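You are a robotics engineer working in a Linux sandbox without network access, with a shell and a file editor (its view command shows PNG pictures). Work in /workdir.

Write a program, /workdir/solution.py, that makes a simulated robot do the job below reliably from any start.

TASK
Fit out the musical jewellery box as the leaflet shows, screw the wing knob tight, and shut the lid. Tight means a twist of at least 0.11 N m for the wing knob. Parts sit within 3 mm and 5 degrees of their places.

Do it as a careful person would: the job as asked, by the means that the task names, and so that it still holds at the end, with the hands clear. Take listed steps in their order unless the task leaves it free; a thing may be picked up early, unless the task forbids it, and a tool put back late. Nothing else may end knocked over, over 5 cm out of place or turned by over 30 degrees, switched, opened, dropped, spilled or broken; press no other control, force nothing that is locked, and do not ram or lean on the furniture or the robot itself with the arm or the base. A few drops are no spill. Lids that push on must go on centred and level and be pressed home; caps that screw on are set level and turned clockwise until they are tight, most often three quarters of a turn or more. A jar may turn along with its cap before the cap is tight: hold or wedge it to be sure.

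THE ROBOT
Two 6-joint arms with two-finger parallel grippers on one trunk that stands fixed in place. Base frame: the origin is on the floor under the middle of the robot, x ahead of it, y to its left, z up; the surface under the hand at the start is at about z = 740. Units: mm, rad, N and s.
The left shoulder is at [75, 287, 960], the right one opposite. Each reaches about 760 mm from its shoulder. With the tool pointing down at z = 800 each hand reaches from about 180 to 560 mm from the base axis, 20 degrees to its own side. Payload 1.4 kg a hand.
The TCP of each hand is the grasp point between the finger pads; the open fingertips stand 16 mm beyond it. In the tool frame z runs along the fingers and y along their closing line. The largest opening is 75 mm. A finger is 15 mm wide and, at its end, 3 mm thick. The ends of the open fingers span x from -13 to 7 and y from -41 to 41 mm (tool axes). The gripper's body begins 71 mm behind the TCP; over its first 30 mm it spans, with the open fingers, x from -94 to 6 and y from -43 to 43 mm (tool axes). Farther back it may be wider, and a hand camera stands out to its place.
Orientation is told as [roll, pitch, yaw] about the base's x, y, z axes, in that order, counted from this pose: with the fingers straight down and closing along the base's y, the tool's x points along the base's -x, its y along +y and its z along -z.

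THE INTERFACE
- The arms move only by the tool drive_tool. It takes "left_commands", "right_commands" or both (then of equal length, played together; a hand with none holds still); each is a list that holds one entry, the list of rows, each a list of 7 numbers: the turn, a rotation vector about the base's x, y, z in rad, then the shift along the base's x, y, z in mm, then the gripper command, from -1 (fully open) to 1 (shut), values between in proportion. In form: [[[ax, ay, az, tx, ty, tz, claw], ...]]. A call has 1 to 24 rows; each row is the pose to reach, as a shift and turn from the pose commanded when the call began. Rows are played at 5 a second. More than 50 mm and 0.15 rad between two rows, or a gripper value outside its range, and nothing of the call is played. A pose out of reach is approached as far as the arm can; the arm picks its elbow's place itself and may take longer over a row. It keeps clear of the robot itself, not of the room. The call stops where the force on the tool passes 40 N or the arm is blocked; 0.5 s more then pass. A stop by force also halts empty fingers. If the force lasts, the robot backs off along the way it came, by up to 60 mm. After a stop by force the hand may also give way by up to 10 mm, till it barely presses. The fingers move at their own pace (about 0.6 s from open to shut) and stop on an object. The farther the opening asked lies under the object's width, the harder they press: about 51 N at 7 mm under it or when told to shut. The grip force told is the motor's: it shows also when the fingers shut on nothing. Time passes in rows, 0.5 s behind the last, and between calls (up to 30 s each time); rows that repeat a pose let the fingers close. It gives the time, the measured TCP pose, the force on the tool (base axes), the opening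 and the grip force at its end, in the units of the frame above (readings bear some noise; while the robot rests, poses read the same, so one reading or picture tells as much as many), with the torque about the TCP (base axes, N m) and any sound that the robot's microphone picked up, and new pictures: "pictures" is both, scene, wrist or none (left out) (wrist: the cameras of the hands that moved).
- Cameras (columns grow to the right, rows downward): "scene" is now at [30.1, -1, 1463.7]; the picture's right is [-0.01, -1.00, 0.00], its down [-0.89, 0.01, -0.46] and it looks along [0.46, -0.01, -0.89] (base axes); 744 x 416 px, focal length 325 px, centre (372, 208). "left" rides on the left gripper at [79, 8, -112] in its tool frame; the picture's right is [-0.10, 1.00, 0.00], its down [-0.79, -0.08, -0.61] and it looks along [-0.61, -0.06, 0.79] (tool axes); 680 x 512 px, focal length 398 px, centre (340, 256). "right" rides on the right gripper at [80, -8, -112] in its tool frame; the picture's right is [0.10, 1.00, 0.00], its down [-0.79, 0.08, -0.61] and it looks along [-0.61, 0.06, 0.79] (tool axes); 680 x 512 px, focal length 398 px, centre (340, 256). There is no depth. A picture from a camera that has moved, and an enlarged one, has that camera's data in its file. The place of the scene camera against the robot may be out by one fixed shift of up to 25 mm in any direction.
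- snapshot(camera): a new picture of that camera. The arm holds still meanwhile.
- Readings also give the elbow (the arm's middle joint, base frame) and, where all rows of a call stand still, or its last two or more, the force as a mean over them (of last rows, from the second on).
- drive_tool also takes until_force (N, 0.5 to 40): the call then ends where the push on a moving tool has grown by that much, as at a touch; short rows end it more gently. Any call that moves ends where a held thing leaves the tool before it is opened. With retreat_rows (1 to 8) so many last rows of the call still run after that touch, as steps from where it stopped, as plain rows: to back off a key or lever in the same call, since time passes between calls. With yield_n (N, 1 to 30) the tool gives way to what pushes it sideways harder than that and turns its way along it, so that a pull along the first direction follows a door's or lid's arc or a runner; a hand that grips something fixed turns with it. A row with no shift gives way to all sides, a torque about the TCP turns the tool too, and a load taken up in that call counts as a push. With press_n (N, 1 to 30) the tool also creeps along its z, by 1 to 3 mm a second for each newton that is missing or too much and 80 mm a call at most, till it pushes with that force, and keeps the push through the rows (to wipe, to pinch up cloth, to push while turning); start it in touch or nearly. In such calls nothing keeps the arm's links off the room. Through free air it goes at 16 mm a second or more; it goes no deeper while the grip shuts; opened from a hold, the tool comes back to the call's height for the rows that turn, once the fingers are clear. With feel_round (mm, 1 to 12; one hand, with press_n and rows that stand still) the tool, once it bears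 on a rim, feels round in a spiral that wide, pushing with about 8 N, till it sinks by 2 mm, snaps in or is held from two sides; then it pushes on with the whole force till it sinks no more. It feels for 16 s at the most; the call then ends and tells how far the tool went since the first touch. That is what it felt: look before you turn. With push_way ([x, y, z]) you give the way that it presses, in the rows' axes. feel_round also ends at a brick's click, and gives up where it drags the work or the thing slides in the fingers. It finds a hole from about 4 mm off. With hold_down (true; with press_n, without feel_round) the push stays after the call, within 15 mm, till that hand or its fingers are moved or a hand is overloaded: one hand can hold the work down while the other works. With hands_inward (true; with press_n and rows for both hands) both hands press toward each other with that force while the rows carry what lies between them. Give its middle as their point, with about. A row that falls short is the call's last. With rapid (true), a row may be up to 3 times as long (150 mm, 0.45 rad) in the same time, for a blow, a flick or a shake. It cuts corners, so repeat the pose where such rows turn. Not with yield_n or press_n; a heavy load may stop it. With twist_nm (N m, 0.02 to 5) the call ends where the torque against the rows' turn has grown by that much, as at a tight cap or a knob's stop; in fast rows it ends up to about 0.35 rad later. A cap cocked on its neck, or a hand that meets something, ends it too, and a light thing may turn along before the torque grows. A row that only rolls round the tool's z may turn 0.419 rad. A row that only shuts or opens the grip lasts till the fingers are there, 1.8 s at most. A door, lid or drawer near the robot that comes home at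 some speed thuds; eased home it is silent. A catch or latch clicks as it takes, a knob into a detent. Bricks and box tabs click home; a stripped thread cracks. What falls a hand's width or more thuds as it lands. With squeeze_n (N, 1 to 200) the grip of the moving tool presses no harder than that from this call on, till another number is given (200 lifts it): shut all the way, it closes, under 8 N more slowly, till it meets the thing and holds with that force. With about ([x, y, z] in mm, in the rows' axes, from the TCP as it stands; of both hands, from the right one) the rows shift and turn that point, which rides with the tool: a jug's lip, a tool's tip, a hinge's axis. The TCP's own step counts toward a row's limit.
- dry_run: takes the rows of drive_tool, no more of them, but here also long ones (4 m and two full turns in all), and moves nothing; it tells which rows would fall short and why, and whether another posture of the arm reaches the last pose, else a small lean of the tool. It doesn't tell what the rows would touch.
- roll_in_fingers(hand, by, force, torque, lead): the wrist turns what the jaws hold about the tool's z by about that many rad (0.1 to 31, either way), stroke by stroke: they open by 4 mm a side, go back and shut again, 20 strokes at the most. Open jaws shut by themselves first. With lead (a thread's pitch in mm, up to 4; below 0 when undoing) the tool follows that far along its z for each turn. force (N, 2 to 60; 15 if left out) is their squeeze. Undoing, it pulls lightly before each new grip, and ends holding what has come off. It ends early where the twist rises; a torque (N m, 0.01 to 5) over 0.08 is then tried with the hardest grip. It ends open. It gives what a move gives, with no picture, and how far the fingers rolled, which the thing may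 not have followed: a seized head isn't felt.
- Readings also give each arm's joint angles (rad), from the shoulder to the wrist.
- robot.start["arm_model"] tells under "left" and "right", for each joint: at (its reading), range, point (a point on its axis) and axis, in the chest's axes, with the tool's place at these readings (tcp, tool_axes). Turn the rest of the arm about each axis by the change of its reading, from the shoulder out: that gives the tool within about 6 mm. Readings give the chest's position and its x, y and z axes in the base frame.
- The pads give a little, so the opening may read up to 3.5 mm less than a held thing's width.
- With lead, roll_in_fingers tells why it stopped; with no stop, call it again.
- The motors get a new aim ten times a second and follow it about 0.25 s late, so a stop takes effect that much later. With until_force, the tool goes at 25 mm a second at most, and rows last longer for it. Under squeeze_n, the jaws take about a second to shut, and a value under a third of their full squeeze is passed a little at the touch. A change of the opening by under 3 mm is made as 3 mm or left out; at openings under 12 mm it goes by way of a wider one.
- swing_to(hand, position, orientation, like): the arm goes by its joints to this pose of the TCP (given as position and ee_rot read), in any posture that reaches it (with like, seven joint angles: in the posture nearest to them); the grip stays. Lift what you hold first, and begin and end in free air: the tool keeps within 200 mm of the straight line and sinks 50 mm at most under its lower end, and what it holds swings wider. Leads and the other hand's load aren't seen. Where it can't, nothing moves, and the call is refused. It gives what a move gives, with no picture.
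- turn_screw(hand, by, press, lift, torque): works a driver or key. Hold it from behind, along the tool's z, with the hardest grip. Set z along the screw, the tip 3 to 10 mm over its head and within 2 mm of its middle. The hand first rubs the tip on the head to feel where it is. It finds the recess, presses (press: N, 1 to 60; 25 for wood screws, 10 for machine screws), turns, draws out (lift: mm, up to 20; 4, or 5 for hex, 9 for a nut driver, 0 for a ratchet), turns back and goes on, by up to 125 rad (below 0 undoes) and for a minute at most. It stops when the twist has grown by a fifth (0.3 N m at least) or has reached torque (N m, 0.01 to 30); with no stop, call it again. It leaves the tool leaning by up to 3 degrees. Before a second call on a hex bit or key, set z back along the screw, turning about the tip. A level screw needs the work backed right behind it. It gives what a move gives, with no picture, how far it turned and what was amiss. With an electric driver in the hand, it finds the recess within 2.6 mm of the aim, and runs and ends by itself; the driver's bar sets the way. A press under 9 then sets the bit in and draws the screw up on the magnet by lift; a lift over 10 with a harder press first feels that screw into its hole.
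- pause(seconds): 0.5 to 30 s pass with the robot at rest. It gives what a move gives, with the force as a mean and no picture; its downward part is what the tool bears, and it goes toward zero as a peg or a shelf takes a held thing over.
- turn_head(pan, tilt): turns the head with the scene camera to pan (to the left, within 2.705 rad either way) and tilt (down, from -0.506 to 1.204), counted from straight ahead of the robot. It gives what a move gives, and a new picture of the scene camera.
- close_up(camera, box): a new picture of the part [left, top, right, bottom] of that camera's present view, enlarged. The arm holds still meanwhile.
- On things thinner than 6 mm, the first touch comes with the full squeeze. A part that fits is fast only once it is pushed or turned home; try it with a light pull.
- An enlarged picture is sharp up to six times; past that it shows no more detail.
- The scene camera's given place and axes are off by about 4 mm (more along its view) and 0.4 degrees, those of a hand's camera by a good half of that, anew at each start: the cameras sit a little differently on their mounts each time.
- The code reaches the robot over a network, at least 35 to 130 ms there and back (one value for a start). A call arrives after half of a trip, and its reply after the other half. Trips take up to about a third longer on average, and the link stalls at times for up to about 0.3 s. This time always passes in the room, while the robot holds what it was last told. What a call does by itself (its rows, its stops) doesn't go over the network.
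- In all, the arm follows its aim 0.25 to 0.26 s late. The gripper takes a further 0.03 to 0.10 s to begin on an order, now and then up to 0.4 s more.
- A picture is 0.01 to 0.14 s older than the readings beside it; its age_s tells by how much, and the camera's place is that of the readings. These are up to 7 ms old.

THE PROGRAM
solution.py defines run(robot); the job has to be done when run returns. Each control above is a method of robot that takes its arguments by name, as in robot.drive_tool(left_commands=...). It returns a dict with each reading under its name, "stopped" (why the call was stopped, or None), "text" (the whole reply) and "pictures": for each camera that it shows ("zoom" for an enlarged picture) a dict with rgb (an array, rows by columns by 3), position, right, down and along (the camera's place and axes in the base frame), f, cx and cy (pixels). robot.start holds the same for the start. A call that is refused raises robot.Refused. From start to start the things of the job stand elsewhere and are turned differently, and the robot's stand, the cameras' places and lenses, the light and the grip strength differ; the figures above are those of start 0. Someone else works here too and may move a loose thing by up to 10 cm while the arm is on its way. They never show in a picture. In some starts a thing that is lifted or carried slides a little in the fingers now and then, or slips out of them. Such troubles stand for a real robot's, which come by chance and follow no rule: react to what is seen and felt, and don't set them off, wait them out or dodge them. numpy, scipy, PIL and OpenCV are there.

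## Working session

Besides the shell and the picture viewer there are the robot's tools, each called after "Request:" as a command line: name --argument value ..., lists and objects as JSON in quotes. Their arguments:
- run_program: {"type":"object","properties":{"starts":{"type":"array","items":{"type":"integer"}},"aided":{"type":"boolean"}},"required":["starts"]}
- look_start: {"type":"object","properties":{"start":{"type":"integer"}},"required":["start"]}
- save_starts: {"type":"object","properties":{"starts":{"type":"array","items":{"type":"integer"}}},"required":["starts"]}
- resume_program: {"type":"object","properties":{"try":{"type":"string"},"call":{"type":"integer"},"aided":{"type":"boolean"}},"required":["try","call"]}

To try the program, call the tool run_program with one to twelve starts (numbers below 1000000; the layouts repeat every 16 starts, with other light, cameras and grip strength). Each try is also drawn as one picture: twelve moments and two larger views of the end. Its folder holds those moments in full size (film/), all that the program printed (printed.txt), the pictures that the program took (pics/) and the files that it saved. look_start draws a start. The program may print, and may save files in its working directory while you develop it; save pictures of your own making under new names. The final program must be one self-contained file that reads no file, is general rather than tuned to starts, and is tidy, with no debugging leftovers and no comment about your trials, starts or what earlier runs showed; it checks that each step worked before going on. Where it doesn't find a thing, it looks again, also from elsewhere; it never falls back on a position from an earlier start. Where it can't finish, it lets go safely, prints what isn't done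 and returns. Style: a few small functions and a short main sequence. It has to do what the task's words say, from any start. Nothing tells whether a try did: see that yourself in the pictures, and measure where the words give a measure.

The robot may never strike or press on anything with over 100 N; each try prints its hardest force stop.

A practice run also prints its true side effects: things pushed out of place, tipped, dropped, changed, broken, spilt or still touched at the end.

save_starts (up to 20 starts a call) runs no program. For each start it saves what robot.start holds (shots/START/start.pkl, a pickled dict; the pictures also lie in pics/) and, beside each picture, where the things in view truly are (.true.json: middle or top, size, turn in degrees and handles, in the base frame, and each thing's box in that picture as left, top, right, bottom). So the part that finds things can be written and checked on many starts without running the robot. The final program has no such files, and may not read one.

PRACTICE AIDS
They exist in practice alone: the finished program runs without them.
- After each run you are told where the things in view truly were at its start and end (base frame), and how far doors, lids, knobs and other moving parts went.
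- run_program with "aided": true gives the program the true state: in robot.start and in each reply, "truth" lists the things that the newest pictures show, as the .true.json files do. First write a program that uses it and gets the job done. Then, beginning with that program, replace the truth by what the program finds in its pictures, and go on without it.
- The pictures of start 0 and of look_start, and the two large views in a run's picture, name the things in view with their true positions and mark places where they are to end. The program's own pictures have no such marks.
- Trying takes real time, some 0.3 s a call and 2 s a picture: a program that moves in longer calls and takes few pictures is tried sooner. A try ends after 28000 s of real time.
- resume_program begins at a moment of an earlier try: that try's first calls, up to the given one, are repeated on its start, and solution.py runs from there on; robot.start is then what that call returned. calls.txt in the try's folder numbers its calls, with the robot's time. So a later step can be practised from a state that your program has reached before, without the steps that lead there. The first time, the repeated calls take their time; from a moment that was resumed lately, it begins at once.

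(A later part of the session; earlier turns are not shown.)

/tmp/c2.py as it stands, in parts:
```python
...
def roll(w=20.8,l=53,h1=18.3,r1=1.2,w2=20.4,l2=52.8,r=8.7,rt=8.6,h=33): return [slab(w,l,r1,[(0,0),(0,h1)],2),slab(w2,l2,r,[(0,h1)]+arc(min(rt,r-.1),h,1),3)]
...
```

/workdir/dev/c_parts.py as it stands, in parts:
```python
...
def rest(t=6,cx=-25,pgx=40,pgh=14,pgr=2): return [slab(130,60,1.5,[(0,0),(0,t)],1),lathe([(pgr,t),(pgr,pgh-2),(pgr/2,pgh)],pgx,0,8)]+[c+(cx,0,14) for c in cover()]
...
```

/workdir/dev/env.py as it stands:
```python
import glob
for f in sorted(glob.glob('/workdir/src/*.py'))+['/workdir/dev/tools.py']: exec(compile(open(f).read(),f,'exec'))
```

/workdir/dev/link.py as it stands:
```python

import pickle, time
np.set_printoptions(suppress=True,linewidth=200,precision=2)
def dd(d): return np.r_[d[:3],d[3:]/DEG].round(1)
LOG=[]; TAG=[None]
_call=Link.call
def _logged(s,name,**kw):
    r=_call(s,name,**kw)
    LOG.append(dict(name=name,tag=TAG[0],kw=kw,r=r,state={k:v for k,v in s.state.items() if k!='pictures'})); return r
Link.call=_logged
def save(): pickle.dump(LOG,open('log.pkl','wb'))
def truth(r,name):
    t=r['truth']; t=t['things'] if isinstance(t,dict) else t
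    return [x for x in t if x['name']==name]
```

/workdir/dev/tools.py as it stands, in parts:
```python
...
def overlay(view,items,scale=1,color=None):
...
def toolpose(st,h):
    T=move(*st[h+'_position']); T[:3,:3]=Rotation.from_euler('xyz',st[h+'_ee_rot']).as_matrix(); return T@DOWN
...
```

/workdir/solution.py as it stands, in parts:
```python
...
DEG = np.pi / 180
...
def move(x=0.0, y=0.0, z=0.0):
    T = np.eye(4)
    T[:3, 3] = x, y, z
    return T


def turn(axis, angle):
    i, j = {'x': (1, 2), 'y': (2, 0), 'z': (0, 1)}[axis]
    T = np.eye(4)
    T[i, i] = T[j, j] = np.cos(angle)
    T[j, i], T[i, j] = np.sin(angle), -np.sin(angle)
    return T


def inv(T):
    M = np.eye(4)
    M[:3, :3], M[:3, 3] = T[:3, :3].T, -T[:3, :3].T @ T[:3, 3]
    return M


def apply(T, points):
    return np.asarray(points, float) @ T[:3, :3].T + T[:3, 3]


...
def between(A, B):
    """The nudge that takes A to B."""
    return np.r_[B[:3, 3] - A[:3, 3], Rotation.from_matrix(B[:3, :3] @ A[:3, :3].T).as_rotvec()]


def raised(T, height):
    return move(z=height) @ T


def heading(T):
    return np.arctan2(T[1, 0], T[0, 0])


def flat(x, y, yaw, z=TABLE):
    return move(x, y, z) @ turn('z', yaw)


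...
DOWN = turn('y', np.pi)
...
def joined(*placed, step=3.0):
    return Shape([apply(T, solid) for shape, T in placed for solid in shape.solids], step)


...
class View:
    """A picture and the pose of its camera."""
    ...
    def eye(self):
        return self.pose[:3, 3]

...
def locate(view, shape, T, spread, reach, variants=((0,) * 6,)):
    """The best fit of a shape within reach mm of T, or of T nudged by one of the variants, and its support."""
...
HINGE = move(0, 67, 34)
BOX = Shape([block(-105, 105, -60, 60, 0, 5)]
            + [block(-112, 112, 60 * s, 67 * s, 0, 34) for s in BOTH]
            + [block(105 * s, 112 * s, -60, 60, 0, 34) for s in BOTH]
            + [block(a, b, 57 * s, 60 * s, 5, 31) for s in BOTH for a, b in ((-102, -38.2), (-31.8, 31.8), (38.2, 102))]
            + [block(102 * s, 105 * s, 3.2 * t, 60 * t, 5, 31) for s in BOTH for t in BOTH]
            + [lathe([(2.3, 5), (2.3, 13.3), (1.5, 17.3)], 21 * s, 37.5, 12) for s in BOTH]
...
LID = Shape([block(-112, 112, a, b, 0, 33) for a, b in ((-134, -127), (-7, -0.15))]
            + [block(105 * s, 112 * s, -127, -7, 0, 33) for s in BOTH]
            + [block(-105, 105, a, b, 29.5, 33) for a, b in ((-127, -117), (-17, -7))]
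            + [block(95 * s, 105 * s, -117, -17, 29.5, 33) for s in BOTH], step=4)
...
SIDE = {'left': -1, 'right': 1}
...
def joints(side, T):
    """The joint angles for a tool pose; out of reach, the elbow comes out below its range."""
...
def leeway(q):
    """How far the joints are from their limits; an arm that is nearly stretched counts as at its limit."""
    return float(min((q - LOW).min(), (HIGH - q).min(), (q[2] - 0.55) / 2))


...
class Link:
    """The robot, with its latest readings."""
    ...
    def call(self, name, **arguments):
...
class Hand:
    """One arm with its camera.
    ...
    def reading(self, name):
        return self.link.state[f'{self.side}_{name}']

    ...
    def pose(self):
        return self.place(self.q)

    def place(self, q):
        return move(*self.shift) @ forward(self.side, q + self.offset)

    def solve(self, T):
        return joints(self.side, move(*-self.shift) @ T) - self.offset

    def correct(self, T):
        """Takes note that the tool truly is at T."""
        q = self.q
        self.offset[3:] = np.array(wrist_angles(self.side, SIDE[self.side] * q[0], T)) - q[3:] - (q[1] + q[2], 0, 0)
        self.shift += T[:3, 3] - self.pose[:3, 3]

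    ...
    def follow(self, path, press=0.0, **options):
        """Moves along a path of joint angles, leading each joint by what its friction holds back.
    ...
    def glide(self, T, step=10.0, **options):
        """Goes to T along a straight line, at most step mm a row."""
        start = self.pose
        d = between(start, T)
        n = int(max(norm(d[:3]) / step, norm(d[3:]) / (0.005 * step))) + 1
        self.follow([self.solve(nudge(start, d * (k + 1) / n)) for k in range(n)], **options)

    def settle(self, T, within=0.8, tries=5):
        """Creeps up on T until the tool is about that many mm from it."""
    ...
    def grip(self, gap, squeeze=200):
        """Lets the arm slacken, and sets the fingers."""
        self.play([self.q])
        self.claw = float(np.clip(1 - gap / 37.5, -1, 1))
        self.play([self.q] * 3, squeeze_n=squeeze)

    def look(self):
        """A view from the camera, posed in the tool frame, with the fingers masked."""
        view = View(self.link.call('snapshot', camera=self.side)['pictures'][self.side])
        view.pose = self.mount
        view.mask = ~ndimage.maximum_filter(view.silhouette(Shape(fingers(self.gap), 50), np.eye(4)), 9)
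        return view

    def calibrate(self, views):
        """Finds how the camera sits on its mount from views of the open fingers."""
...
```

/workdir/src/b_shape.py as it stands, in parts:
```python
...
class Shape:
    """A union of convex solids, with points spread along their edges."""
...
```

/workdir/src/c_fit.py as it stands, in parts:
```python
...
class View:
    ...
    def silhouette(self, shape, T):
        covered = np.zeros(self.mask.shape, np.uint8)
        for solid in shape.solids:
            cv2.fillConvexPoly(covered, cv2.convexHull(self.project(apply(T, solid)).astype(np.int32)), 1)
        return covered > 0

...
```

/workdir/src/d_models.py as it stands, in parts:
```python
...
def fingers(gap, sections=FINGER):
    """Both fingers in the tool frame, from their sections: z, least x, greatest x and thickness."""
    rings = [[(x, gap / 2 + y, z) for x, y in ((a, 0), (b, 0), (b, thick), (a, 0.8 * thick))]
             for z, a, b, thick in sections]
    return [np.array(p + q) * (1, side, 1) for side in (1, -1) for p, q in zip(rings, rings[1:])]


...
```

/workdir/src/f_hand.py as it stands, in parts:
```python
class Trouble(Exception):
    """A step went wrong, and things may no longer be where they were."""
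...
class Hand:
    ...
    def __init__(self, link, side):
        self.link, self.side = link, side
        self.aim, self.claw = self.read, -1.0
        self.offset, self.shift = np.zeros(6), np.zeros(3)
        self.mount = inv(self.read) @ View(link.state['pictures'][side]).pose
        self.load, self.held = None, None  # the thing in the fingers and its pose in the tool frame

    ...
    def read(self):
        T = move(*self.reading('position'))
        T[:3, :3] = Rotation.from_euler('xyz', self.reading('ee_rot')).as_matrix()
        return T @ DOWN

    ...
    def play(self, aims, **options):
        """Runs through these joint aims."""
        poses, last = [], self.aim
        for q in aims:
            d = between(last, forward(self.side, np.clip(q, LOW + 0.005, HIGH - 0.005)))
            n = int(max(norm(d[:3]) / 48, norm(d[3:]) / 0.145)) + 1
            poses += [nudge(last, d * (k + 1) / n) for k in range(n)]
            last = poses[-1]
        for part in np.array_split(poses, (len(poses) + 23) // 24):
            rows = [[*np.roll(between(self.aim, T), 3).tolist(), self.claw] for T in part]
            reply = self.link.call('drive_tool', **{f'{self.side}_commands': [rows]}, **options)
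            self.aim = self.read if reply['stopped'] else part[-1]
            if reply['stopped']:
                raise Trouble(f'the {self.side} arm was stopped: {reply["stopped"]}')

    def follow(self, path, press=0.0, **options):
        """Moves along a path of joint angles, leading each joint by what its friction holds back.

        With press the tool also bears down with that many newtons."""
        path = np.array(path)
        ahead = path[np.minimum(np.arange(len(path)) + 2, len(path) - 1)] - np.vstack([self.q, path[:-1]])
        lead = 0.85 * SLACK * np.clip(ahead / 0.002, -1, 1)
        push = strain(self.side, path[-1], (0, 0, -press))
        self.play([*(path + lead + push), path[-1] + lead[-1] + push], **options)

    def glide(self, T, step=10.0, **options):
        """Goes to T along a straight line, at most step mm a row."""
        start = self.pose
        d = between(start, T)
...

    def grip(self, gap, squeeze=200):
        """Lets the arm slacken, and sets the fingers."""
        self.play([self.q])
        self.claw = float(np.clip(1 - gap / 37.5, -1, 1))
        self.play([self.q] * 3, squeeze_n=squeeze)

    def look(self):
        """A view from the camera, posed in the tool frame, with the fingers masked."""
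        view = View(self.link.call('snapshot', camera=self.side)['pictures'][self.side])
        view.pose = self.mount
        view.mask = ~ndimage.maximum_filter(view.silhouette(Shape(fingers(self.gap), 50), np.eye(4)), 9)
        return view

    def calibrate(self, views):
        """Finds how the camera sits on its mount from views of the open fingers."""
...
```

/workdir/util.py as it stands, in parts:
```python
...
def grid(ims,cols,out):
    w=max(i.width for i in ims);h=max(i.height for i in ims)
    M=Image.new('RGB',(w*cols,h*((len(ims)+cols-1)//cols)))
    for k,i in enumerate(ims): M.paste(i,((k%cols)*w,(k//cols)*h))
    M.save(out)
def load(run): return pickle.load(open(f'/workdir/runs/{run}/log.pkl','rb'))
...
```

View /tmp/a.png

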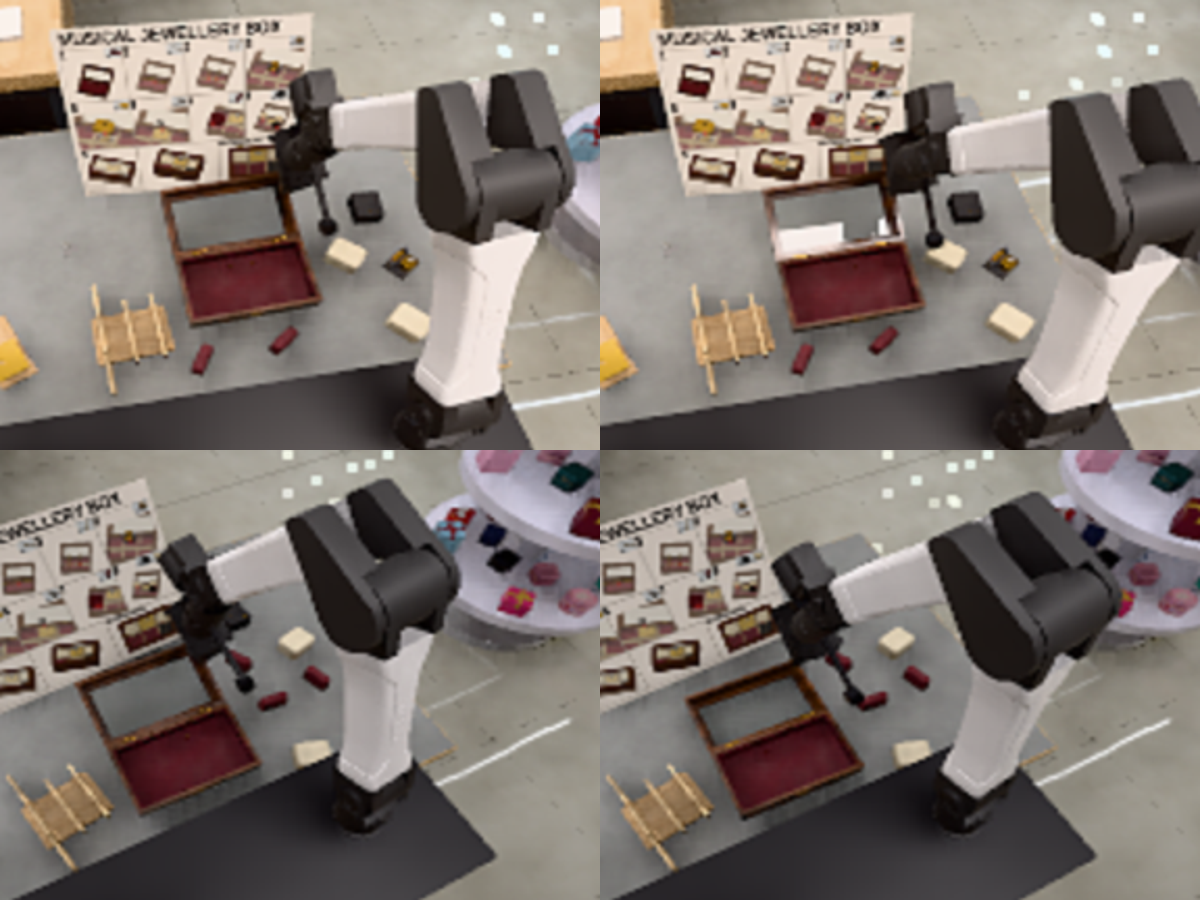

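```bash
cd /workdir; cat > dev/e9.py <<'E'
def sweep(a,T):
    q0,q1=a.q,a.solve(T); n=int(np.abs(q1-q0).max()/0.09)+3; floor=min(a.pose[2,3],T[2,3])
    P=[a.place(q) for q in np.linspace(q0,q1,n)[1:]]
    a.follow([a.solve(raised(M,max(0,floor-M[2,3]))) for M in P])
def run(robot):
    L=Link(robot)
    try:
        H={s:Hand(L,s) for s in ('left','right')}
        b=truth(robot.start,'jewellery box')[0]; B=flat(*b['centre'][:2],b['yaw']*DEG)
        OPEN=joined((BOX,np.eye(4)),(LID,HINGE@turn('x',-np.pi)))
        def align(a,reach,var):
            v=a.look(); v.pose=a.pose@a.mount; t=time.time()
            T,s=locate(v,OPEN,B,(20,20,20,.06,.06,.06),reach,var); print('box',dd(between(B,T)),'%.2f %.1fs'%(s,time.time()-t))
            a.correct(B@inv(T)@a.pose); print('off',a.offset/DEG,a.shift)
        park=lambda h: flat(180,-520*SIDE[h],-0.9*SIDE[h],980)@turn('y',-.45)@DOWN
        sweep(H['right'],park('right'))
        for h in ('left','right'):
            a=H[h]; out=np.arctan2(B[1,3]+300*SIDE[h],B[0,3]-60)
            sweep(a,flat(B[0,3],B[1,3],out,860)@turn('y',-.35)@DOWN)
            a.calibrate([View(robot.start['pictures'][h]),a.look()])
            align(a,40,[(0,0,z,0,0,w) for z in (-12,12) for w in (-.07,0,.07)])
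            if h=='left':
                T=B@move(-107,-25,24)@turn('z',np.pi/2)@DOWN@move(z=-10)
                sweep(a,raised(T,50)); a.grip(34); a.glide(T); a.grip(0,30); print('left gap',a.gap)
        hinge=B@HINGE
        def lid(angle): return hinge@turn('x',-angle*DEG)
        def tool(angle,tilt):
            p=apply(lid(angle),(108.5,-95,9)); return flat(p[0],p[1],heading(B)+np.pi/2,p[2])@turn('y',-tilt*DEG)@DOWN@move(z=-10)
        tilt=[t for t in range(0,50,5) if leeway(a.solve(raised(tool(180,t),40)))>.05][0]; print('tilt',tilt)
        sweep(a,raised(tool(180,tilt),50)); a.grip(30); a.glide(tool(180,tilt)); a.settle(tool(180,tilt),1.5); a.grip(0,12); print('gap',a.gap)
        def show(k):
            r=L.call('pause',seconds=1); p=apply(inv(hinge)@a.pose,(0,0,10)); snd=r.get('sound'); r=L.call('snapshot',camera='scene')
            print(k,'r %.1f ang %.1f'%(np.hypot(*p[1:]),np.arctan2(p[2],p[1])/DEG),a.reading('contact_force'),a.gap,snd,[t['now'] for t in truth(r,'jewellery box glass lid')],[(t['centre'],t['tilt']) for t in truth(r,'jewellery box')])
        for ang in (165,150,135,120,100,80,60):
            a.glide(tool(ang,tilt+min(180-ang,100)*.8),6); show(ang)
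            if ang in (150,120,100,80,60):
                a.grip(16); show('open'); a.grip(0,12)
    finally: save()
E
cat src/*.py dev/link.py dev/e9.py > solution.py
```

```text
(no output)
```

Request:
run_program --starts '[13,26]' --aided true

```text
start 13: the program ran to its end; ended at 101 s after 76 calls; force stops 0; side effects: music case is still touched; picture: runs/015_start13/film.png
truly, at the start (base frame, mm): jewellery box middle [300.0, -145.0, 757.0], turned -90.0 degrees; long divider middle [292.0, 110.0, 761.0], turned 10.0 degrees; short divider middle [300.0, 66.0, 761.0], turned 10.0 degrees; short divider middle [308.0, 22.0, 761.0], turned 10.0 degrees; music movement middle [216.0, -541.0, 757.0], turned 65.0 degrees; movement cover middle [316.0, 247.0, 756.0], turned 5.0 degrees; ring roll middle [452.0, -344.0, 757.0], turned -64.0 degrees; ring roll middle [336.0, -351.0, 757.0], turned -5.0 degrees; ring roll middle [347.0, -455.0, 757.0], turned 105.0 degrees; watch pillow middle [201.0, -346.0, 757.0], turned 70.0 degrees; watch pillow middle [441.0, -466.0, 757.0], turned -73.0 degrees; earring pad middle [566.0, -395.0, 755.0], turned 4.0 degrees; wing knob middle [470.0, 222.0, 746.0], turned -11.0 degrees; divider rack middle [300.0, 66.0, 748.0], turned -80.0 degrees; parts rest middle [341.0, 249.0, 747.0], turned 5.0 degrees; jewellery box glass lid middle [435.0, -144.0, 753.0], turned to 180.0 degrees (shut 0.0, open 180.0)
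truly, at the end (base frame, mm): jewellery box middle [329.0, -133.0, 757.0], turned -85.0 degrees; long divider middle [292.0, 110.0, 761.0], turned 10.0 degrees; short divider middle [300.0, 66.0, 761.0], turned 10.0 degrees; short divider middle [308.0, 22.0, 761.0], turned 10.0 degrees; music movement middle [216.0, -541.0, 757.0], turned 65.0 degrees; movement cover middle [316.0, 247.0, 756.0], turned 5.0 degrees; ring roll middle [452.0, -344.0, 757.0], turned -64.0 degrees; ring roll middle [336.0, -351.0, 757.0], turned -5.0 degrees; ring roll middle [347.0, -455.0, 757.0], turned 105.0 degrees; watch pillow middle [201.0, -346.0, 757.0], turned 70.0 degrees; watch pillow middle [441.0, -466.0, 757.0], turned -73.0 degrees; earring pad middle [566.0, -395.0, 755.0], turned 4.0 degrees; divider rack middle [300.0, 66.0, 748.0], turned -80.0 degrees; jewellery box glass lid middle [463.0, -120.0, 752.0], turned to 180.0 degrees (shut 0.0, open 180.0); leaflet middle [665.0, -87.0, 873.0], turned -84.0 degrees; parts rest middle [341.0, 249.0, 747.0], turned 5.0 degrees
truly, parts that move: jewellery box glass lid turns from 0 (shut) to 180 (open) degrees: 180 at the start, 180 to 180 on the way, 180 at the end
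box [-6.3 -9.8  5.1 -2.5 -1.   0.7] 0.60 0.6s
off [ 0.    0.    0.    2.71  0.1  -0.72] [13.03 -5.86 -3.12]
left gap 10.0
box [ 5.6 14.3  2.5  2.6 -0.5 -4.5] 0.62 0.5s
off [ 0.    0.    0.    1.33  0.63 -5.  ] [4.05 0.68 1.15]
tilt 0
gap 12.4
165 r 97.4 ang 18.3 [4.6, -0.4, -1.5] 0.0 None [180.0] [([300.0, -141.0, 757.0], 0)]
150 r 101.9 ang 33.7 [3.1, -0.6, -1.0] 0.0 None [180.0] [([300.0, -141.0, 757.0], 0)]
open r 110.5 ang 42.6 [0.2, -0.5, -2.6] 16.0 None [180.0] [([300.0, -141.0, 757.0], 0)]
135 r 106.0 ang 47.4 [2.7, 0.1, -0.3] 0.0 None [180.0] [([300.0, -141.0, 757.0], 0)]
120 r 109.4 ang 61.1 [3.5, 0.1, -1.0] 0.0 None [180.0] [([300.0, -141.0, 757.0], 0)]
open r 129.2 ang 68.4 [-0.3, -1.3, -2.8] 16.0 None [180.0] [([300.0, -141.0, 757.0], 0)]
100 r 110.9 ang 78.0 [-0.1, -0.4, 1.8] 0.0 None [180.0] [([300.0, -141.0, 757.0], 0)]
open r 143.2 ang 80.6 [0.4, -0.8, -2.3] 16.0 None [180.0] [([300.0, -141.0, 757.0], 0)]
80 r 52.9 ang 81.0 [0.3, -0.2, 3.2] 0.0 None [180.0] [([300.0, -141.0, 757.0], 0)]
open r 95.6 ang 80.9 [0.6, 0.9, -4.7] 16.0 None [180.0] [([300.0, -141.0, 757.0], 0)]
60 r 25.2 ang 148.7 [0.6, -0.7, 2.2] 0.0 None [180.0] [([300.0, -141.0, 757.0], 0)]
open r 87.6 ang 37.8 [-12.7, -4.9, 10.1] 16.0 None [180.0] [([346.0, -123.0, 757.0], 0)]

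start 26: the program crashed; ended at 96 s after 75 calls; force stops 1, the hardest at 40 N; side effects: music case is still touched; music cushion is still touched; picture: runs/015_start26/film.png
truly, at the start (base frame, mm): jewellery box middle [316.0, -39.0, 757.0], turned -101.0 degrees; long divider middle [285.0, 227.0, 761.0], turned -1.0 degrees; short divider middle [284.0, 182.0, 761.0], turned -1.0 degrees; short divider middle [284.0, 137.0, 761.0], turned -1.0 degrees; music movement middle [226.0, -424.0, 757.0], turned 99.0 degrees; movement cover middle [409.0, 320.0, 756.0], turned 7.0 degrees; ring roll middle [609.0, -361.0, 757.0], turned 96.0 degrees; ring roll middle [320.0, -242.0, 757.0], turned -105.0 degrees; ring roll middle [298.0, -312.0, 757.0], turned 92.0 degrees; watch pillow middle [455.0, -255.0, 757.0], turned -102.0 degrees; watch pillow middle [474.0, -364.0, 757.0], turned -90.0 degrees; earring pad middle [320.0, -434.0, 755.0], turned -94.0 degrees; wing knob middle [229.0, 392.0, 746.0], turned 61.0 degrees; divider rack middle [284.0, 182.0, 748.0], turned -91.0 degrees; jewellery box glass lid middle [448.0, -65.0, 753.0], turned to 180.0 degrees (shut 0.0, open 180.0); parts rest middle [434.0, 323.0, 747.0], turned 7.0 degrees
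truly, at the end (base frame, mm): jewellery box middle [311.0, -30.0, 757.0], turned -100.0 degrees; long divider middle [285.0, 227.0, 761.0], turned -1.0 degrees; short divider middle [284.0, 182.0, 761.0], turned -1.0 degrees; short divider middle [284.0, 137.0, 761.0], turned -1.0 degrees; music movement middle [226.0, -424.0, 757.0], turned 99.0 degrees; ring roll middle [609.0, -361.0, 757.0], turned 96.0 degrees; ring roll middle [311.0, -247.0, 757.0], turned -116.0 degrees; ring roll middle [298.0, -312.0, 757.0], turned 92.0 degrees; watch pillow middle [459.0, -255.0, 753.0], turned -102.0 degrees; watch pillow middle [482.0, -379.0, 757.0], turned -86.0 degrees; earring pad middle [320.0, -434.0, 755.0], turned -94.0 degrees; divider rack middle [284.0, 182.0, 748.0], turned -91.0 degrees; jewellery box glass lid middle [444.0, -53.0, 753.0], turned to 180.0 degrees (shut 0.0, open 180.0); parts rest middle [434.0, 323.0, 747.0], turned 7.0 degrees; leaflet middle [660.0, -61.0, 873.0], turned -94.0 degrees; card drawer middle [288.0, 504.0, 755.0], turned -87.0 degrees
truly, parts that move: jewellery box glass lid turns from 0 (shut) to 180 (open) degrees: 180 at the start, 179.9 to 180 on the way, 180 at the end
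box [-8.  -0.2  2.2  0.3  0.6  3.5] 0.57 0.5s
off [ 0.    0.    0.   -0.62 -0.89 -3.39] [ 5.09  2.67 -2.55]
left gap 10.4
box [ 2.2  6.3  0.1  0.9 -0.1 -2.6] 0.56 0.6s
off [ 0.    0.    0.    0.64 -0.28 -2.64] [ 2.47 -0.25  1.24]
tilt 0
gap 15.2
165 r 81.7 ang 3.3 [3.4, 0.2, -0.9] 0.0 None [180.0] [([311.0, -29.0, 757.0], 0)]
150 r 79.0 ang 21.2 [3.7, 0.6, -0.8] 0.0 None [180.0] [([311.0, -29.0, 757.0], 0)]
open r 67.6 ang 21.7 [-0.8, -1.5, 0.5] 15.9 None [180.0] [([311.0, -29.0, 757.0], 0)]
135 r 80.8 ang 39.8 [3.4, 0.3, -1.5] 0.0 None [180.0] [([311.0, -29.0, 757.0], 0)]
120 r 82.4 ang 57.0 [2.1, 0.7, -0.4] 0.0 None [180.0] [([311.0, -29.0, 757.0], 0)]
open r 66.8 ang 63.3 [0.4, -1.2, -0.7] 15.9 None [180.0] [([311.0, -29.0, 757.0], 0)]
100 r 81.6 ang 80.8 [0.5, 1.0, 1.0] 0.0 None [180.0] [([311.0, -29.0, 757.0], 0)]
open r 62.6 ang 96.1 [0.0, -2.7, 0.5] 15.9 None [180.0] [([311.0, -29.0, 757.0], 0)]
80 r 55.4 ang 122.2 [0.8, -2.6, 0.7] 0.0 None [180.0] [([311.0, -29.0, 757.0], 0)]
open r 55.4 ang 123.6 [-0.2, -2.4, 0.8] 15.9 None [180.0] [([311.0, -29.0, 757.0], 0)]
60 r 55.4 ang 123.4 [1.5, -1.7, 0.5] 0.0 None [180.0] [([311.0, -30.0, 757.0], 0)]
open r 12.5 ang -110.9 [-2.4, -1.4, 0.5] 15.9 None [180.0] [([311.0, -30.0, 757.0], 0)]
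Traceback (most recent call last):
  File "solution.py", line 725, in run
    a.grip(16); show('open'); a.grip(0,12)
                              ~~~~~~^^^^^^
  File "solution.py", line 570, in grip
    self.play([self.q] * 3, squeeze_n=squeeze)
    ~~~~~~~~~^^^^^^^^^^^^^^^^^^^^^^^^^^^^^^^^^
  File "solution.py", line 535, in play
    raise Trouble(f'the {self.side} arm was stopped: {reply["stopped"]}')
<run_path>.Trouble: the right arm was stopped: stopped in row 4 (right hand): the force on the tool passed its limit at 40 N (the readings are from after the stop); the commanded pose is now the measured one
```

```bash
cd /workdir; cat > /tmp/b.py <<'E'
exec(open('/workdir/dev/env.py').read())
for run in ('015_start13','015_start26'):
    L=load(run); seen=set()
    for i,e in enumerate(L):
        if e['name']=='drive_tool':
            ks=set(e['r'])-set(L[0]['r']); lines=[l for l in e['r']['text'].split('\n') if not any(l.startswith(p) for p in('time','left_','right_','chest','head','left joints','right joints'))]
            if ks or lines: print(run,i,ks,lines)
print(L[0]['r'].keys())
E
python3 /tmp/b.py | cut -c1-420
```

```text
015_start13 1 {"left joints allow a turn about the tool's z of"} []
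015_start13 4 {"left joints allow a turn about the tool's z of"} []
015_start13 5 {"left joints allow a turn about the tool's z of"} []
015_start13 6 {"left joints allow a turn about the tool's z of", 'right_mean force', 'left_mean force'} []
015_start13 7 {"left joints allow a turn about the tool's z of"} []
015_start13 8 {"left joints allow a turn about the tool's z of"} []
015_start13 9 {"left joints allow a turn about the tool's z of", 'right_mean force', 'left_mean force'} []
015_start13 10 {'right hand out of reach, approached as far as the arm can'} ['right hand out of reach, approached as far as the arm can: row 18 (row 18: the arm would meet the other arm; short by 17.0 mm and 0.052 rad)']
015_start13 15 {'right hand out of reach, approached as far as the arm can'} ['right hand out of reach, approached as far as the arm can: row 1 (row 1: joint 4 at its end (1 is at the shoulder); short by 4.0 mm and 0.0 rad)']
015_start13 16 {'right hand out of reach, approached as far as the arm can'} ['right hand out of reach, approached as far as the arm can: row 1 (row 1: joint 4 at its end (1 is at the shoulder); short by 17.0 mm and 0.052 rad)']
015_start13 22 {'right hand out of reach, approached as far as the arm can'} ["right hand out of reach, approached as far as the arm can: row 3 (row 3: the arm can't take that pose from this posture; short by 19.0 mm and 0.052 rad)"]
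015_start13 23 {'right hand out of reach, approached as far as the arm can'} ["right hand out of reach, approached as far as the arm can: row 1 (row 1: the arm can't take that pose from this posture; short by 39.0 mm and 0.105 rad)"]
015_start13 32 {'right_mean force', 'left_mean force'} []
015_start13 36 {'right_mean force', 'left_mean force'} []
015_start13 44 {'right_mean force', 'left_mean force'} []
015_start13 48 {'right_mean force', 'left_mean force'} []
015_start13 53 {'right_mean force', 'left_mean force'} []
015_start13 57 {'right_mean force', 'left_mean force'} []
015_start13 62 {'right_mean force', 'left_mean force'} []
015_start13 66 {'right_mean force', 'left_mean force'} []
015_start13 67 {'right hand out of reach, approached as far as the arm can'} ['right hand out of reach, approached as far as the arm can: row 13 (row 13: joint 3 at its end (1 is at the shoulder); short by 20.0 mm and 0.052 rad)']
015_start13 70 {'right hand out of reach, approached as far as the arm can'} ['right hand out of reach, approached as far as the arm can: row 4 (row 4: joint 4 at its end (1 is at the shoulder); short by 30.0 mm and 0.105 rad)']
015_start13 71 {'right hand out of reach, approached as far as the arm can'} ['right hand out of reach, approached as far as the arm can: row 2 (row 2: joint 4 at its end (1 is at the shoulder); short by 34.0 mm and 0.087 rad)']
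015_start13 75 {'right hand out of reach, approached as far as the arm can'} ['right hand out of reach, approached as far as the arm can: row 1 (row 1: joint 4 at its end (1 is at the shoulder); short by 10.0 mm and 0.052 rad)']
015_start26 1 {"left joints allow a turn about the tool's z of"} []
015_start26 4 {"left joints allow a turn about the tool's z of"} []
015_start26 5 {"left joints allow a turn about the tool's z of"} []
015_start26 6 {"left joints allow a turn about the tool's z of", 'right_mean force', 'left_mean force'} []
015_start26 7 {"left joints allow a turn about the tool's z of"} []
015_start26 8 {"left joints allow a turn about the tool's z of"} []
015_start26 9 {"left joints allow a turn about the tool's z of", 'right_mean force', 'left_mean force'} []
015_start26 10 {'right hand out of reach, approached as far as the arm can'} ['right hand out of reach, approached as far as the arm can: row 21 (row 21: the arm would meet the other arm; short by 12.0 mm and 0.035 rad)']
015_start26 15 {'right hand out of reach, approached as far as the arm can'} ['right hand out of reach, approached as far as the arm can: row 1 (row 1: joint 4 at its end (1 is at the shoulder); short by 40.0 mm and 0.07 rad)']
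015_start26 23 {'right_mean force', 'left_mean force'} []
015_start26 31 {'right_mean force', 'left_mean force'} []
015_start26 35 {'right_mean force', 'left_mean force'} []
015_start26 43 {'right_mean force', 'left_mean force'} []
015_start26 47 {'right_mean force', 'left_mean force'} []
015_start26 52 {'right_mean force', 'left_mean force'} []
015_start26 56 {'right_mean force', 'left_mean force'} []
015_start26 57 {'right hand out of reach, approached as far as the arm can'} ["right hand out of reach, approached as far as the arm can: row 1 (row 1: the arm would meet the robot's body; short by 5.0 mm and 0.017 rad)"]
015_start26 60 {'right hand out of reach, approached as far as the arm can'} ["right hand out of reach, approached as far as the arm can: row 1 (row 1: the arm would meet the robot's body; short by 11.0 mm and 0.122 rad)"]
015_start26 61 {'right_mean force', 'left_mean force'} []
015_start26 65 {'right_mean force', 'left_mean force'} []
015_start26 66 {'right hand out of reach, approached as far as the arm can'} ["right hand out of reach, approached as far as the arm can: row 1 (row 1: the arm would meet the robot's body; short by 4.0 mm and 0.035 rad)"]
015_start26 70 {'right_mean force', 'left_mean force'} []
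015_start26 74 {'right hand out of reach, approached as far as the arm can', 'stops so far', 'stopped in row 4 (right hand)'} ['right hand out of reach, approached as far as the arm can: row 3 (row 3: joint 4 at its end (1 is at the shoulder); short by 8.0 mm and 0.14 rad)', 'stops so far: 1, the hardest at 40 N', 'stopped in row 4 (right hand): the force on the tool passed its limit at 40 N (the readings are from af
dict_keys(['stopped', 'text', 'time', 'left_position', 'left_ee_rot', 'left_contact_force', 'left_torque', 'left_finger_gap', 'left_finger_force', 'left_joint angles', 'left_elbow', 'right_position', 'right_ee_rot', 'right_contact_force', 'right_torque', 'right_finger_gap', 'right_finger_force', 'right_joint angles', 'right_elbow', "right joints allow a turn about the tool's z of", 'chest position', 'chest axes', 'he
```

```bash
cd /workdir; python3 - <<'E'
s=open('src/f_hand.py').read()
a=s.index("        for part in np.array_split"); b=s.index("    def follow")
s=s[:a]+'''        for part in np.array_split(poses, (len(poses) + 23) // 24):
            self.drive([np.roll(between(self.aim, T), 3) for T in part], **options)
            self.aim = part[-1]

    def drive(self, steps, **options):
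        rows = [[*map(float, step), self.claw] for step in steps]
        reply = self.link.call('drive_tool', **{f'{self.side}_commands': [rows]}, **options)
        fault = reply['stopped'] or next((reply[key] for key in reply if 'out of reach' in key), None)
        if fault:
            self.aim, self.in_step = self.read, False
            raise Trouble(f'the {self.side} arm did not get there: {fault}')

    def resync(self):
        """After a move that was cut short, agrees with the robot again on the commanded pose; needs free air."""
        if not self.in_step:
            self.aim = self.read
            self.link.call('swing_to', hand=self.side, position=self.reading('position'), orientation=self.reading('ee_rot'))
            self.in_step = True

'''+s[b:]
s=s.replace("self.aim, self.claw = self.read, -1.0","self.aim, self.in_step, self.claw = self.read, True, -1.0")
a=s.index("    def grip"); b=s.index("    def look")
s=s[:a]+'''    def grip(self, gap, squeeze=200):
        """Sets the fingers and waits till they have come to rest."""
        self.claw = float(np.clip(1 - gap / 37.5, -1, 1))
        for _ in range(5):
            before = self.gap
            self.drive([np.zeros(6)], squeeze_n=squeeze)
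            if abs(self.gap - gap) < 1.5 or abs(self.gap - before) < 0.4 and self.reading('finger_force') > 0.5 * min(squeeze, 20):
                break

    def slacken(self):
        """Takes the strain off the joints."""
        self.play([self.q])

'''+s[b:]
open('src/f_hand.py','w').write(s)
s=open('dev/e9.py').read()
s=s.replace("""        for h in ('left','right'):
""","""        sweep(H['left'],park('left'))
        for h in ('right','left'):
""").replace("""            if h=='left':
""","""            if h=='right':
                sweep(a,park(h)); q=a.q; a.in_step=False; t0=L.state['time']; a.resync(); print('resync',1000*(a.q-q),L.state['time']-t0)
            else:
""").replace("        hinge=B@HINGE\n","        hinge=B@HINGE; a=H['right']\n").replace("T=B@move(-107,-25,24)@turn('z',np.pi/2)@DOWN","T=B@move(-107,-25,24)@turn('z',np.pi/2)@turn('y',-.3)@DOWN")
open('dev/e9.py','w').write(s)
E
cat src/*.py dev/link.py dev/e9.py > solution.py
```

```text
(no output)
```

Request:
run_program --starts '[1,9]' --aided true

```text
start 1: the program crashed; ended at 83 s after 50 calls; force stops 1, the hardest at 40 N; side effects: music case is still touched; picture: runs/016_start1/film.png
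truly, at the start (base frame, mm): jewellery box middle [396.0, -146.0, 757.0], turned -88.0 degrees; long divider middle [308.0, 95.0, 761.0], turned 4.0 degrees; short divider middle [311.0, 50.0, 761.0], turned 4.0 degrees; short divider middle [314.0, 5.0, 761.0], turned 4.0 degrees; music movement middle [377.0, -442.0, 757.0], turned 125.0 degrees; movement cover middle [295.0, 251.0, 756.0], turned 24.0 degrees; ring roll middle [254.0, -191.0, 757.0], turned -143.0 degrees; ring roll middle [243.0, -56.0, 757.0], turned 59.0 degrees; ring roll middle [198.0, -496.0, 757.0], turned -44.0 degrees; watch pillow middle [405.0, -341.0, 757.0], turned 46.0 degrees; watch pillow middle [251.0, -401.0, 757.0], turned 40.0 degrees; earring pad middle [512.0, -415.0, 755.0], turned -5.0 degrees; wing knob middle [515.0, 143.0, 746.0], turned -45.0 degrees; divider rack middle [311.0, 50.0, 748.0], turned -86.0 degrees; parts rest middle [318.0, 261.0, 747.0], turned 24.0 degrees; jewellery box glass lid middle [530.0, -141.0, 753.0], turned to 180.0 degrees (shut 0.0, open 180.0)
truly, at the end (base frame, mm): jewellery box middle [394.0, -150.0, 757.0], turned -89.0 degrees; long divider middle [308.0, 95.0, 761.0], turned 4.0 degrees; short divider middle [311.0, 50.0, 761.0], turned 4.0 degrees; short divider middle [314.0, 5.0, 761.0], turned 4.0 degrees; movement cover middle [295.0, 251.0, 756.0], turned 24.0 degrees; ring roll middle [254.0, -191.0, 757.0], turned -143.0 degrees; ring roll middle [243.0, -56.0, 757.0], turned 59.0 degrees; watch pillow middle [405.0, -341.0, 757.0], turned 46.0 degrees; watch pillow middle [251.0, -401.0, 757.0], turned 40.0 degrees; earring pad middle [512.0, -415.0, 755.0], turned -5.0 degrees; divider rack middle [311.0,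 50.0, 748.0], turned -86.0 degrees; jewellery box glass lid middle [529.0, -147.0, 753.0], turned to 180.0 degrees (shut 0.0, open 180.0); parts rest middle [318.0, 261.0, 747.0], turned 24.0 degrees; leaflet middle [724.0, -114.0, 873.0], turned -94.0 degrees
truly, parts that move: jewellery box glass lid turns from 0 (shut) to 180 (open) degrees: 180 at the start, 156 to 180 on the way, 180 at the end
box [ -3.5 -10.9  -7.9  -1.4   2.2   3.3] 0.48 0.7s
off [ 0.    0.    0.   -2.56  0.81  3.22] [-10.66   3.21   6.04]
resync [ 0.04  1.35 -0.98  1.66  0.01 -1.05] 0.8000000000000007
box [  0.5 -21.2   2.3  -0.4  -1.6   1.1] 0.36 0.8s
off [ 0.    0.    0.    1.34 -1.21 -0.97] [ 8.09 18.23 -1.39]
left gap 10.5
tilt 10
gap 7.1
165 r 93.5 ang 2.4 [7.0, 0.4, -2.3] 6.8 None [171.9] [([396.0, -148.0, 757.0], 0)]
150 r 90.9 ang 18.2 [6.1, 1.1, -4.4] 6.8 None [156.0] [([394.0, -150.0, 757.0], 0)]
open r 93.5 ang 21.3 [2.6, -0.2, -2.3] 16.0 None [180.0] [([394.0, -150.0, 757.0], 0)]
135 r 88.8 ang 38.1 [5.2, 0.5, -1.0] 0.0 None [180.0] [([394.0, -150.0, 757.0], 0)]
120 r 89.3 ang 54.5 [3.4, -0.5, -0.5] 0.0 None [180.0] [([394.0, -150.0, 757.0], 0)]
open r 88.7 ang 54.7 [4.3, -0.1, -1.2] 16.0 None [180.0] [([394.0, -150.0, 757.0], 0)]
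100 r 91.1 ang 76.2 [0.6, -0.5, 2.5] 0.0 None [180.0] [([394.0, -150.0, 757.0], 0)]
open r 90.9 ang 76.2 [0.5, -1.0, 1.9] 16.0 None [180.0] [([394.0, -150.0, 757.0], 0)]
Traceback (most recent call last):
  File "solution.py", line 745, in run
    a.glide(tool(ang,tilt+min(180-ang,100)*.8),6); show(ang)
    ~~~~~~~^^^^^^^^^^^^^^^^^^^^^^^^^^^^^^^^^^^^^^
  File "solution.py", line 564, in glide
    self.follow([self.solve(nudge(start, d * (k + 1) / n)) for k in range(n)], **options)
    ~~~~~~~~~~~^^^^^^^^^^^^^^^^^^^^^^^^^^^^^^^^^^^^^^^^^^^^^^^^^^^^^^^^^^^^^^^^^^^^^^^^^^
  File "solution.py", line 557, in follow
    self.play([*(path + lead + push), path[-1] + lead[-1] + push], **options)
    ~~~~~~~~~^^^^^^^^^^^^^^^^^^^^^^^^^^^^^^^^^^^^^^^^^^^^^^^^^^^^^^^^^^^^^^^^
  File "solution.py", line 531, in play
    self.drive([np.roll(between(self.aim, T), 3) for T in part], **options)
    ~~~~~~~~~~^^^^^^^^^^^^^^^^^^^^^^^^^^^^^^^^^^^^^^^^^^^^^^^^^^^^^^^^^^^^^
  File "solution.py", line 540, in drive
    raise Trouble(f'the {self.side} arm did not get there: {fault}')
<run_path>.Trouble: the right arm did not get there: stopped in row 11 (right hand): the force on the tool passed its limit at 40 N (the readings are from after the stop); the commanded pose is now the measured one

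start 9: the program crashed; ended at 93 s after 57 calls; force stops 1, the hardest at 40 N; side effects: music case is still touched; picture: runs/016_start9/film.png
truly, at the start (base frame, mm): jewellery box middle [402.0, -138.0, 757.0], turned -87.0 degrees; long divider middle [436.0, 115.0, 761.0], turned -8.0 degrees; short divider middle [429.0, 70.0, 761.0], turned -8.0 degrees; short divider middle [423.0, 26.0, 761.0], turned -8.0 degrees; music movement middle [486.0, -312.0, 757.0], turned -30.0 degrees; movement cover middle [368.0, 257.0, 756.0], turned -21.0 degrees; ring roll middle [201.0, -333.0, 757.0], turned -124.0 degrees; ring roll middle [252.0, -196.0, 757.0], turned -133.0 degrees; ring roll middle [598.0, -456.0, 757.0], turned 160.0 degrees; watch pillow middle [420.0, -424.0, 757.0], turned -152.0 degrees; watch pillow middle [285.0, -492.0, 757.0], turned 51.0 degrees; earring pad middle [486.0, -519.0, 755.0], turned 17.0 degrees; wing knob middle [505.0, 180.0, 746.0], turned -67.0 degrees; divider rack middle [429.0, 70.0, 748.0], turned -98.0 degrees; parts rest middle [391.0, 248.0, 747.0], turned -21.0 degrees; jewellery box glass lid middle [536.0, -130.0, 753.0], turned to 180.0 degrees (shut 0.0, open 180.0)
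truly, at the end (base frame, mm): jewellery box middle [401.0, -139.0, 757.0], turned -87.0 degrees; long divider middle [436.0, 115.0, 761.0], turned -8.0 degrees; short divider middle [429.0, 70.0, 761.0], turned -8.0 degrees; short divider middle [423.0, 26.0, 761.0], turned -8.0 degrees; music movement middle [486.0, -312.0, 757.0], turned -30.0 degrees; ring roll middle [201.0, -333.0, 757.0], turned -124.0 degrees; ring roll middle [252.0, -196.0, 757.0], turned -133.0 degrees; ring roll middle [598.0, -456.0, 757.0], turned 160.0 degrees; watch pillow middle [285.0, -492.0, 757.0], turned 51.0 degrees; earring pad middle [486.0, -519.0, 755.0], turned 17.0 degrees; divider rack middle [429.0, 70.0, 748.0], turned -98.0 degrees; jewellery box glass lid middle [535.0, -132.0, 753.0], turned to 180.0 degrees (shut 0.0, open 180.0); parts rest middle [391.0, 248.0, 747.0], turned -21.0 degrees; leaflet middle [719.0, -160.0, 873.0], turned -88.0 degrees
truly, parts that move: jewellery box glass lid turns from 0 (shut) to 180 (open) degrees: 180 at the start, 156.2 to 180 on the way, 180 at the end
 [ 4.3  1.6 -3.1 -2.8 -1.5  2. ] 0.43 0.6s
off [ 0.    0.    0.    0.12 -2.28  2.97] [  3.19 -15.22   2.82]
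resync [ 2.53 -0.21  0.57  1.07  3.48  2.09] 0.9000000000000021
box [-5.5  2.8  1.2 -0.1  1.9  2.6] 0.69 0.6s
off [ 0.    0.    0.   -1.11  0.63 -3.  ] [-4.58 -1.78 -1.98]
left gap 9.9
tilt 10
gap 6.8
165 r 96.5 ang 5.8 [7.5, -0.9, -1.3] 6.8 None [168.7] [([402.0, -138.0, 757.0], 0)]
150 r 96.1 ang 20.0 [7.5, -2.1, -2.8] 6.8 None [156.2] [([401.0, -139.0, 758.0], 1)]
open r 96.0 ang 21.9 [4.4, 0.7, -0.6] 15.6 None [180.0] [([401.0, -139.0, 757.0], 0)]
135 r 88.6 ang 37.8 [3.8, -0.5, 0.1] 0.0 None [180.0] [([401.0, -139.0, 757.0], 0)]
120 r 88.8 ang 53.9 [3.4, 0.8, -2.6] 0.0 None [180.0] [([401.0, -139.0, 757.0], 0)]
open r 89.2 ang 54.1 [3.5, -0.5, -0.6] 16.0 None [180.0] [([401.0, -139.0, 757.0], 0)]
100 r 92.2 ang 75.8 [0.5, -0.8, 3.0] 0.0 None [180.0] [([401.0, -139.0, 757.0], 0)]
open r 91.9 ang 75.8 [1.1, -0.8, 1.6] 16.0 None [180.0] [([401.0, -139.0, 757.0], 0)]
80 r 43.8 ang 146.7 [-2.4, 1.0, 20.0] 0.0 None [180.0] [([401.0, -139.0, 757.0], 0)]
open r 44.3 ang 146.3 [-1.8, 1.9, 20.2] 16.0 None [180.0] [([401.0, -139.0, 757.0], 0)]
Traceback (most recent call last):
  File "solution.py", line 745, in run
    a.glide(tool(ang,tilt+min(180-ang,100)*.8),6); show(ang)
    ~~~~~~~^^^^^^^^^^^^^^^^^^^^^^^^^^^^^^^^^^^^^^
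  File "solution.py", line 564, in glide
    self.follow([self.solve(nudge(start, d * (k + 1) / n)) for k in range(n)], **options)
    ~~~~~~~~~~~^^^^^^^^^^^^^^^^^^^^^^^^^^^^^^^^^^^^^^^^^^^^^^^^^^^^^^^^^^^^^^^^^^^^^^^^^^
  File "solution.py", line 557, in follow
    self.play([*(path + lead + push), path[-1] + lead[-1] + push], **options)
    ~~~~~~~~~^^^^^^^^^^^^^^^^^^^^^^^^^^^^^^^^^^^^^^^^^^^^^^^^^^^^^^^^^^^^^^^^
  File "solution.py", line 531, in play
    self.drive([np.roll(between(self.aim, T), 3) for T in part], **options)
    ~~~~~~~~~~^^^^^^^^^^^^^^^^^^^^^^^^^^^^^^^^^^^^^^^^^^^^^^^^^^^^^^^^^^^^^
  File "solution.py", line 540, in drive
    raise Trouble(f'the {self.side} arm did not get there: {fault}')
<run_path>.Trouble: the right arm did not get there: stopped in row 12 (right hand): the force on the tool passed its limit at 40 N (the readings are from after the stop); the commanded pose is now the measured one
```

```bash
cd /workdir; cat > /tmp/b.py <<'E'
exec(open('/workdir/dev/env.py').read())
OPEN=joined((BOX,np.eye(4)),(LID,HINGE@turn('x',-np.pi))); ims=[]
for run,B in (('016_start1',flat(396,-146,-88*DEG)),('016_start9',flat(402,-138,-87*DEG))):
    L=load(run); S=[e for e in L if e['name']=='snapshot' and e['kw']['camera']!='scene']
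    for e in (S[1],S[3]):
        h=e['kw']['camera']; v=View(e['r']['pictures'][h]); v.mask=~ndimage.maximum_filter(v.silhouette(Shape(fingers(75),50),toolpose(e['state'],h)),15)
        for sh in (OPEN,BOX):
            T,s=locate(v,sh,B,(20,20,20,.06,.06,.06),40,[(0,0,z,0,0,w) for z in (-12,12) for w in (-.07,0,.07)]); print(run,h,dd(between(B,T)),s)
        ims.append(overlay(v,[(OPEN,T)]))
grid(ims,2,'/tmp/a.png')
E
python3 /tmp/b.py
```

```text
016_start1 right [  2.07 -11.09  -6.71  -2.74   1.34   2.9 ] 0.4293545695985025
016_start1 right [ -0.4  -13.45   0.3   -0.41   2.4    4.51] 0.44489757951669007
016_start1 left [  3.13 -20.73   7.91  -1.46  -1.81   2.91] 0.34296769208155764
016_start1 left [  4.11 -21.76   6.16  -1.94  -3.94   2.34] 0.4581540666825996
016_start9 right [ 3.39  5.01  0.44 -0.18 -1.66  2.4 ] 0.6681963733411995
016_start9 right [ 3.18  4.98  0.54 -0.35 -1.44  2.34] 0.7107038117403404
016_start9 left [-4.51  2.16  0.45 -0.23  0.69  2.53] 0.6163806116251226
016_start9 left [-5.33  2.48  1.9  -0.24  2.2   2.57] 0.7565366149248561
```

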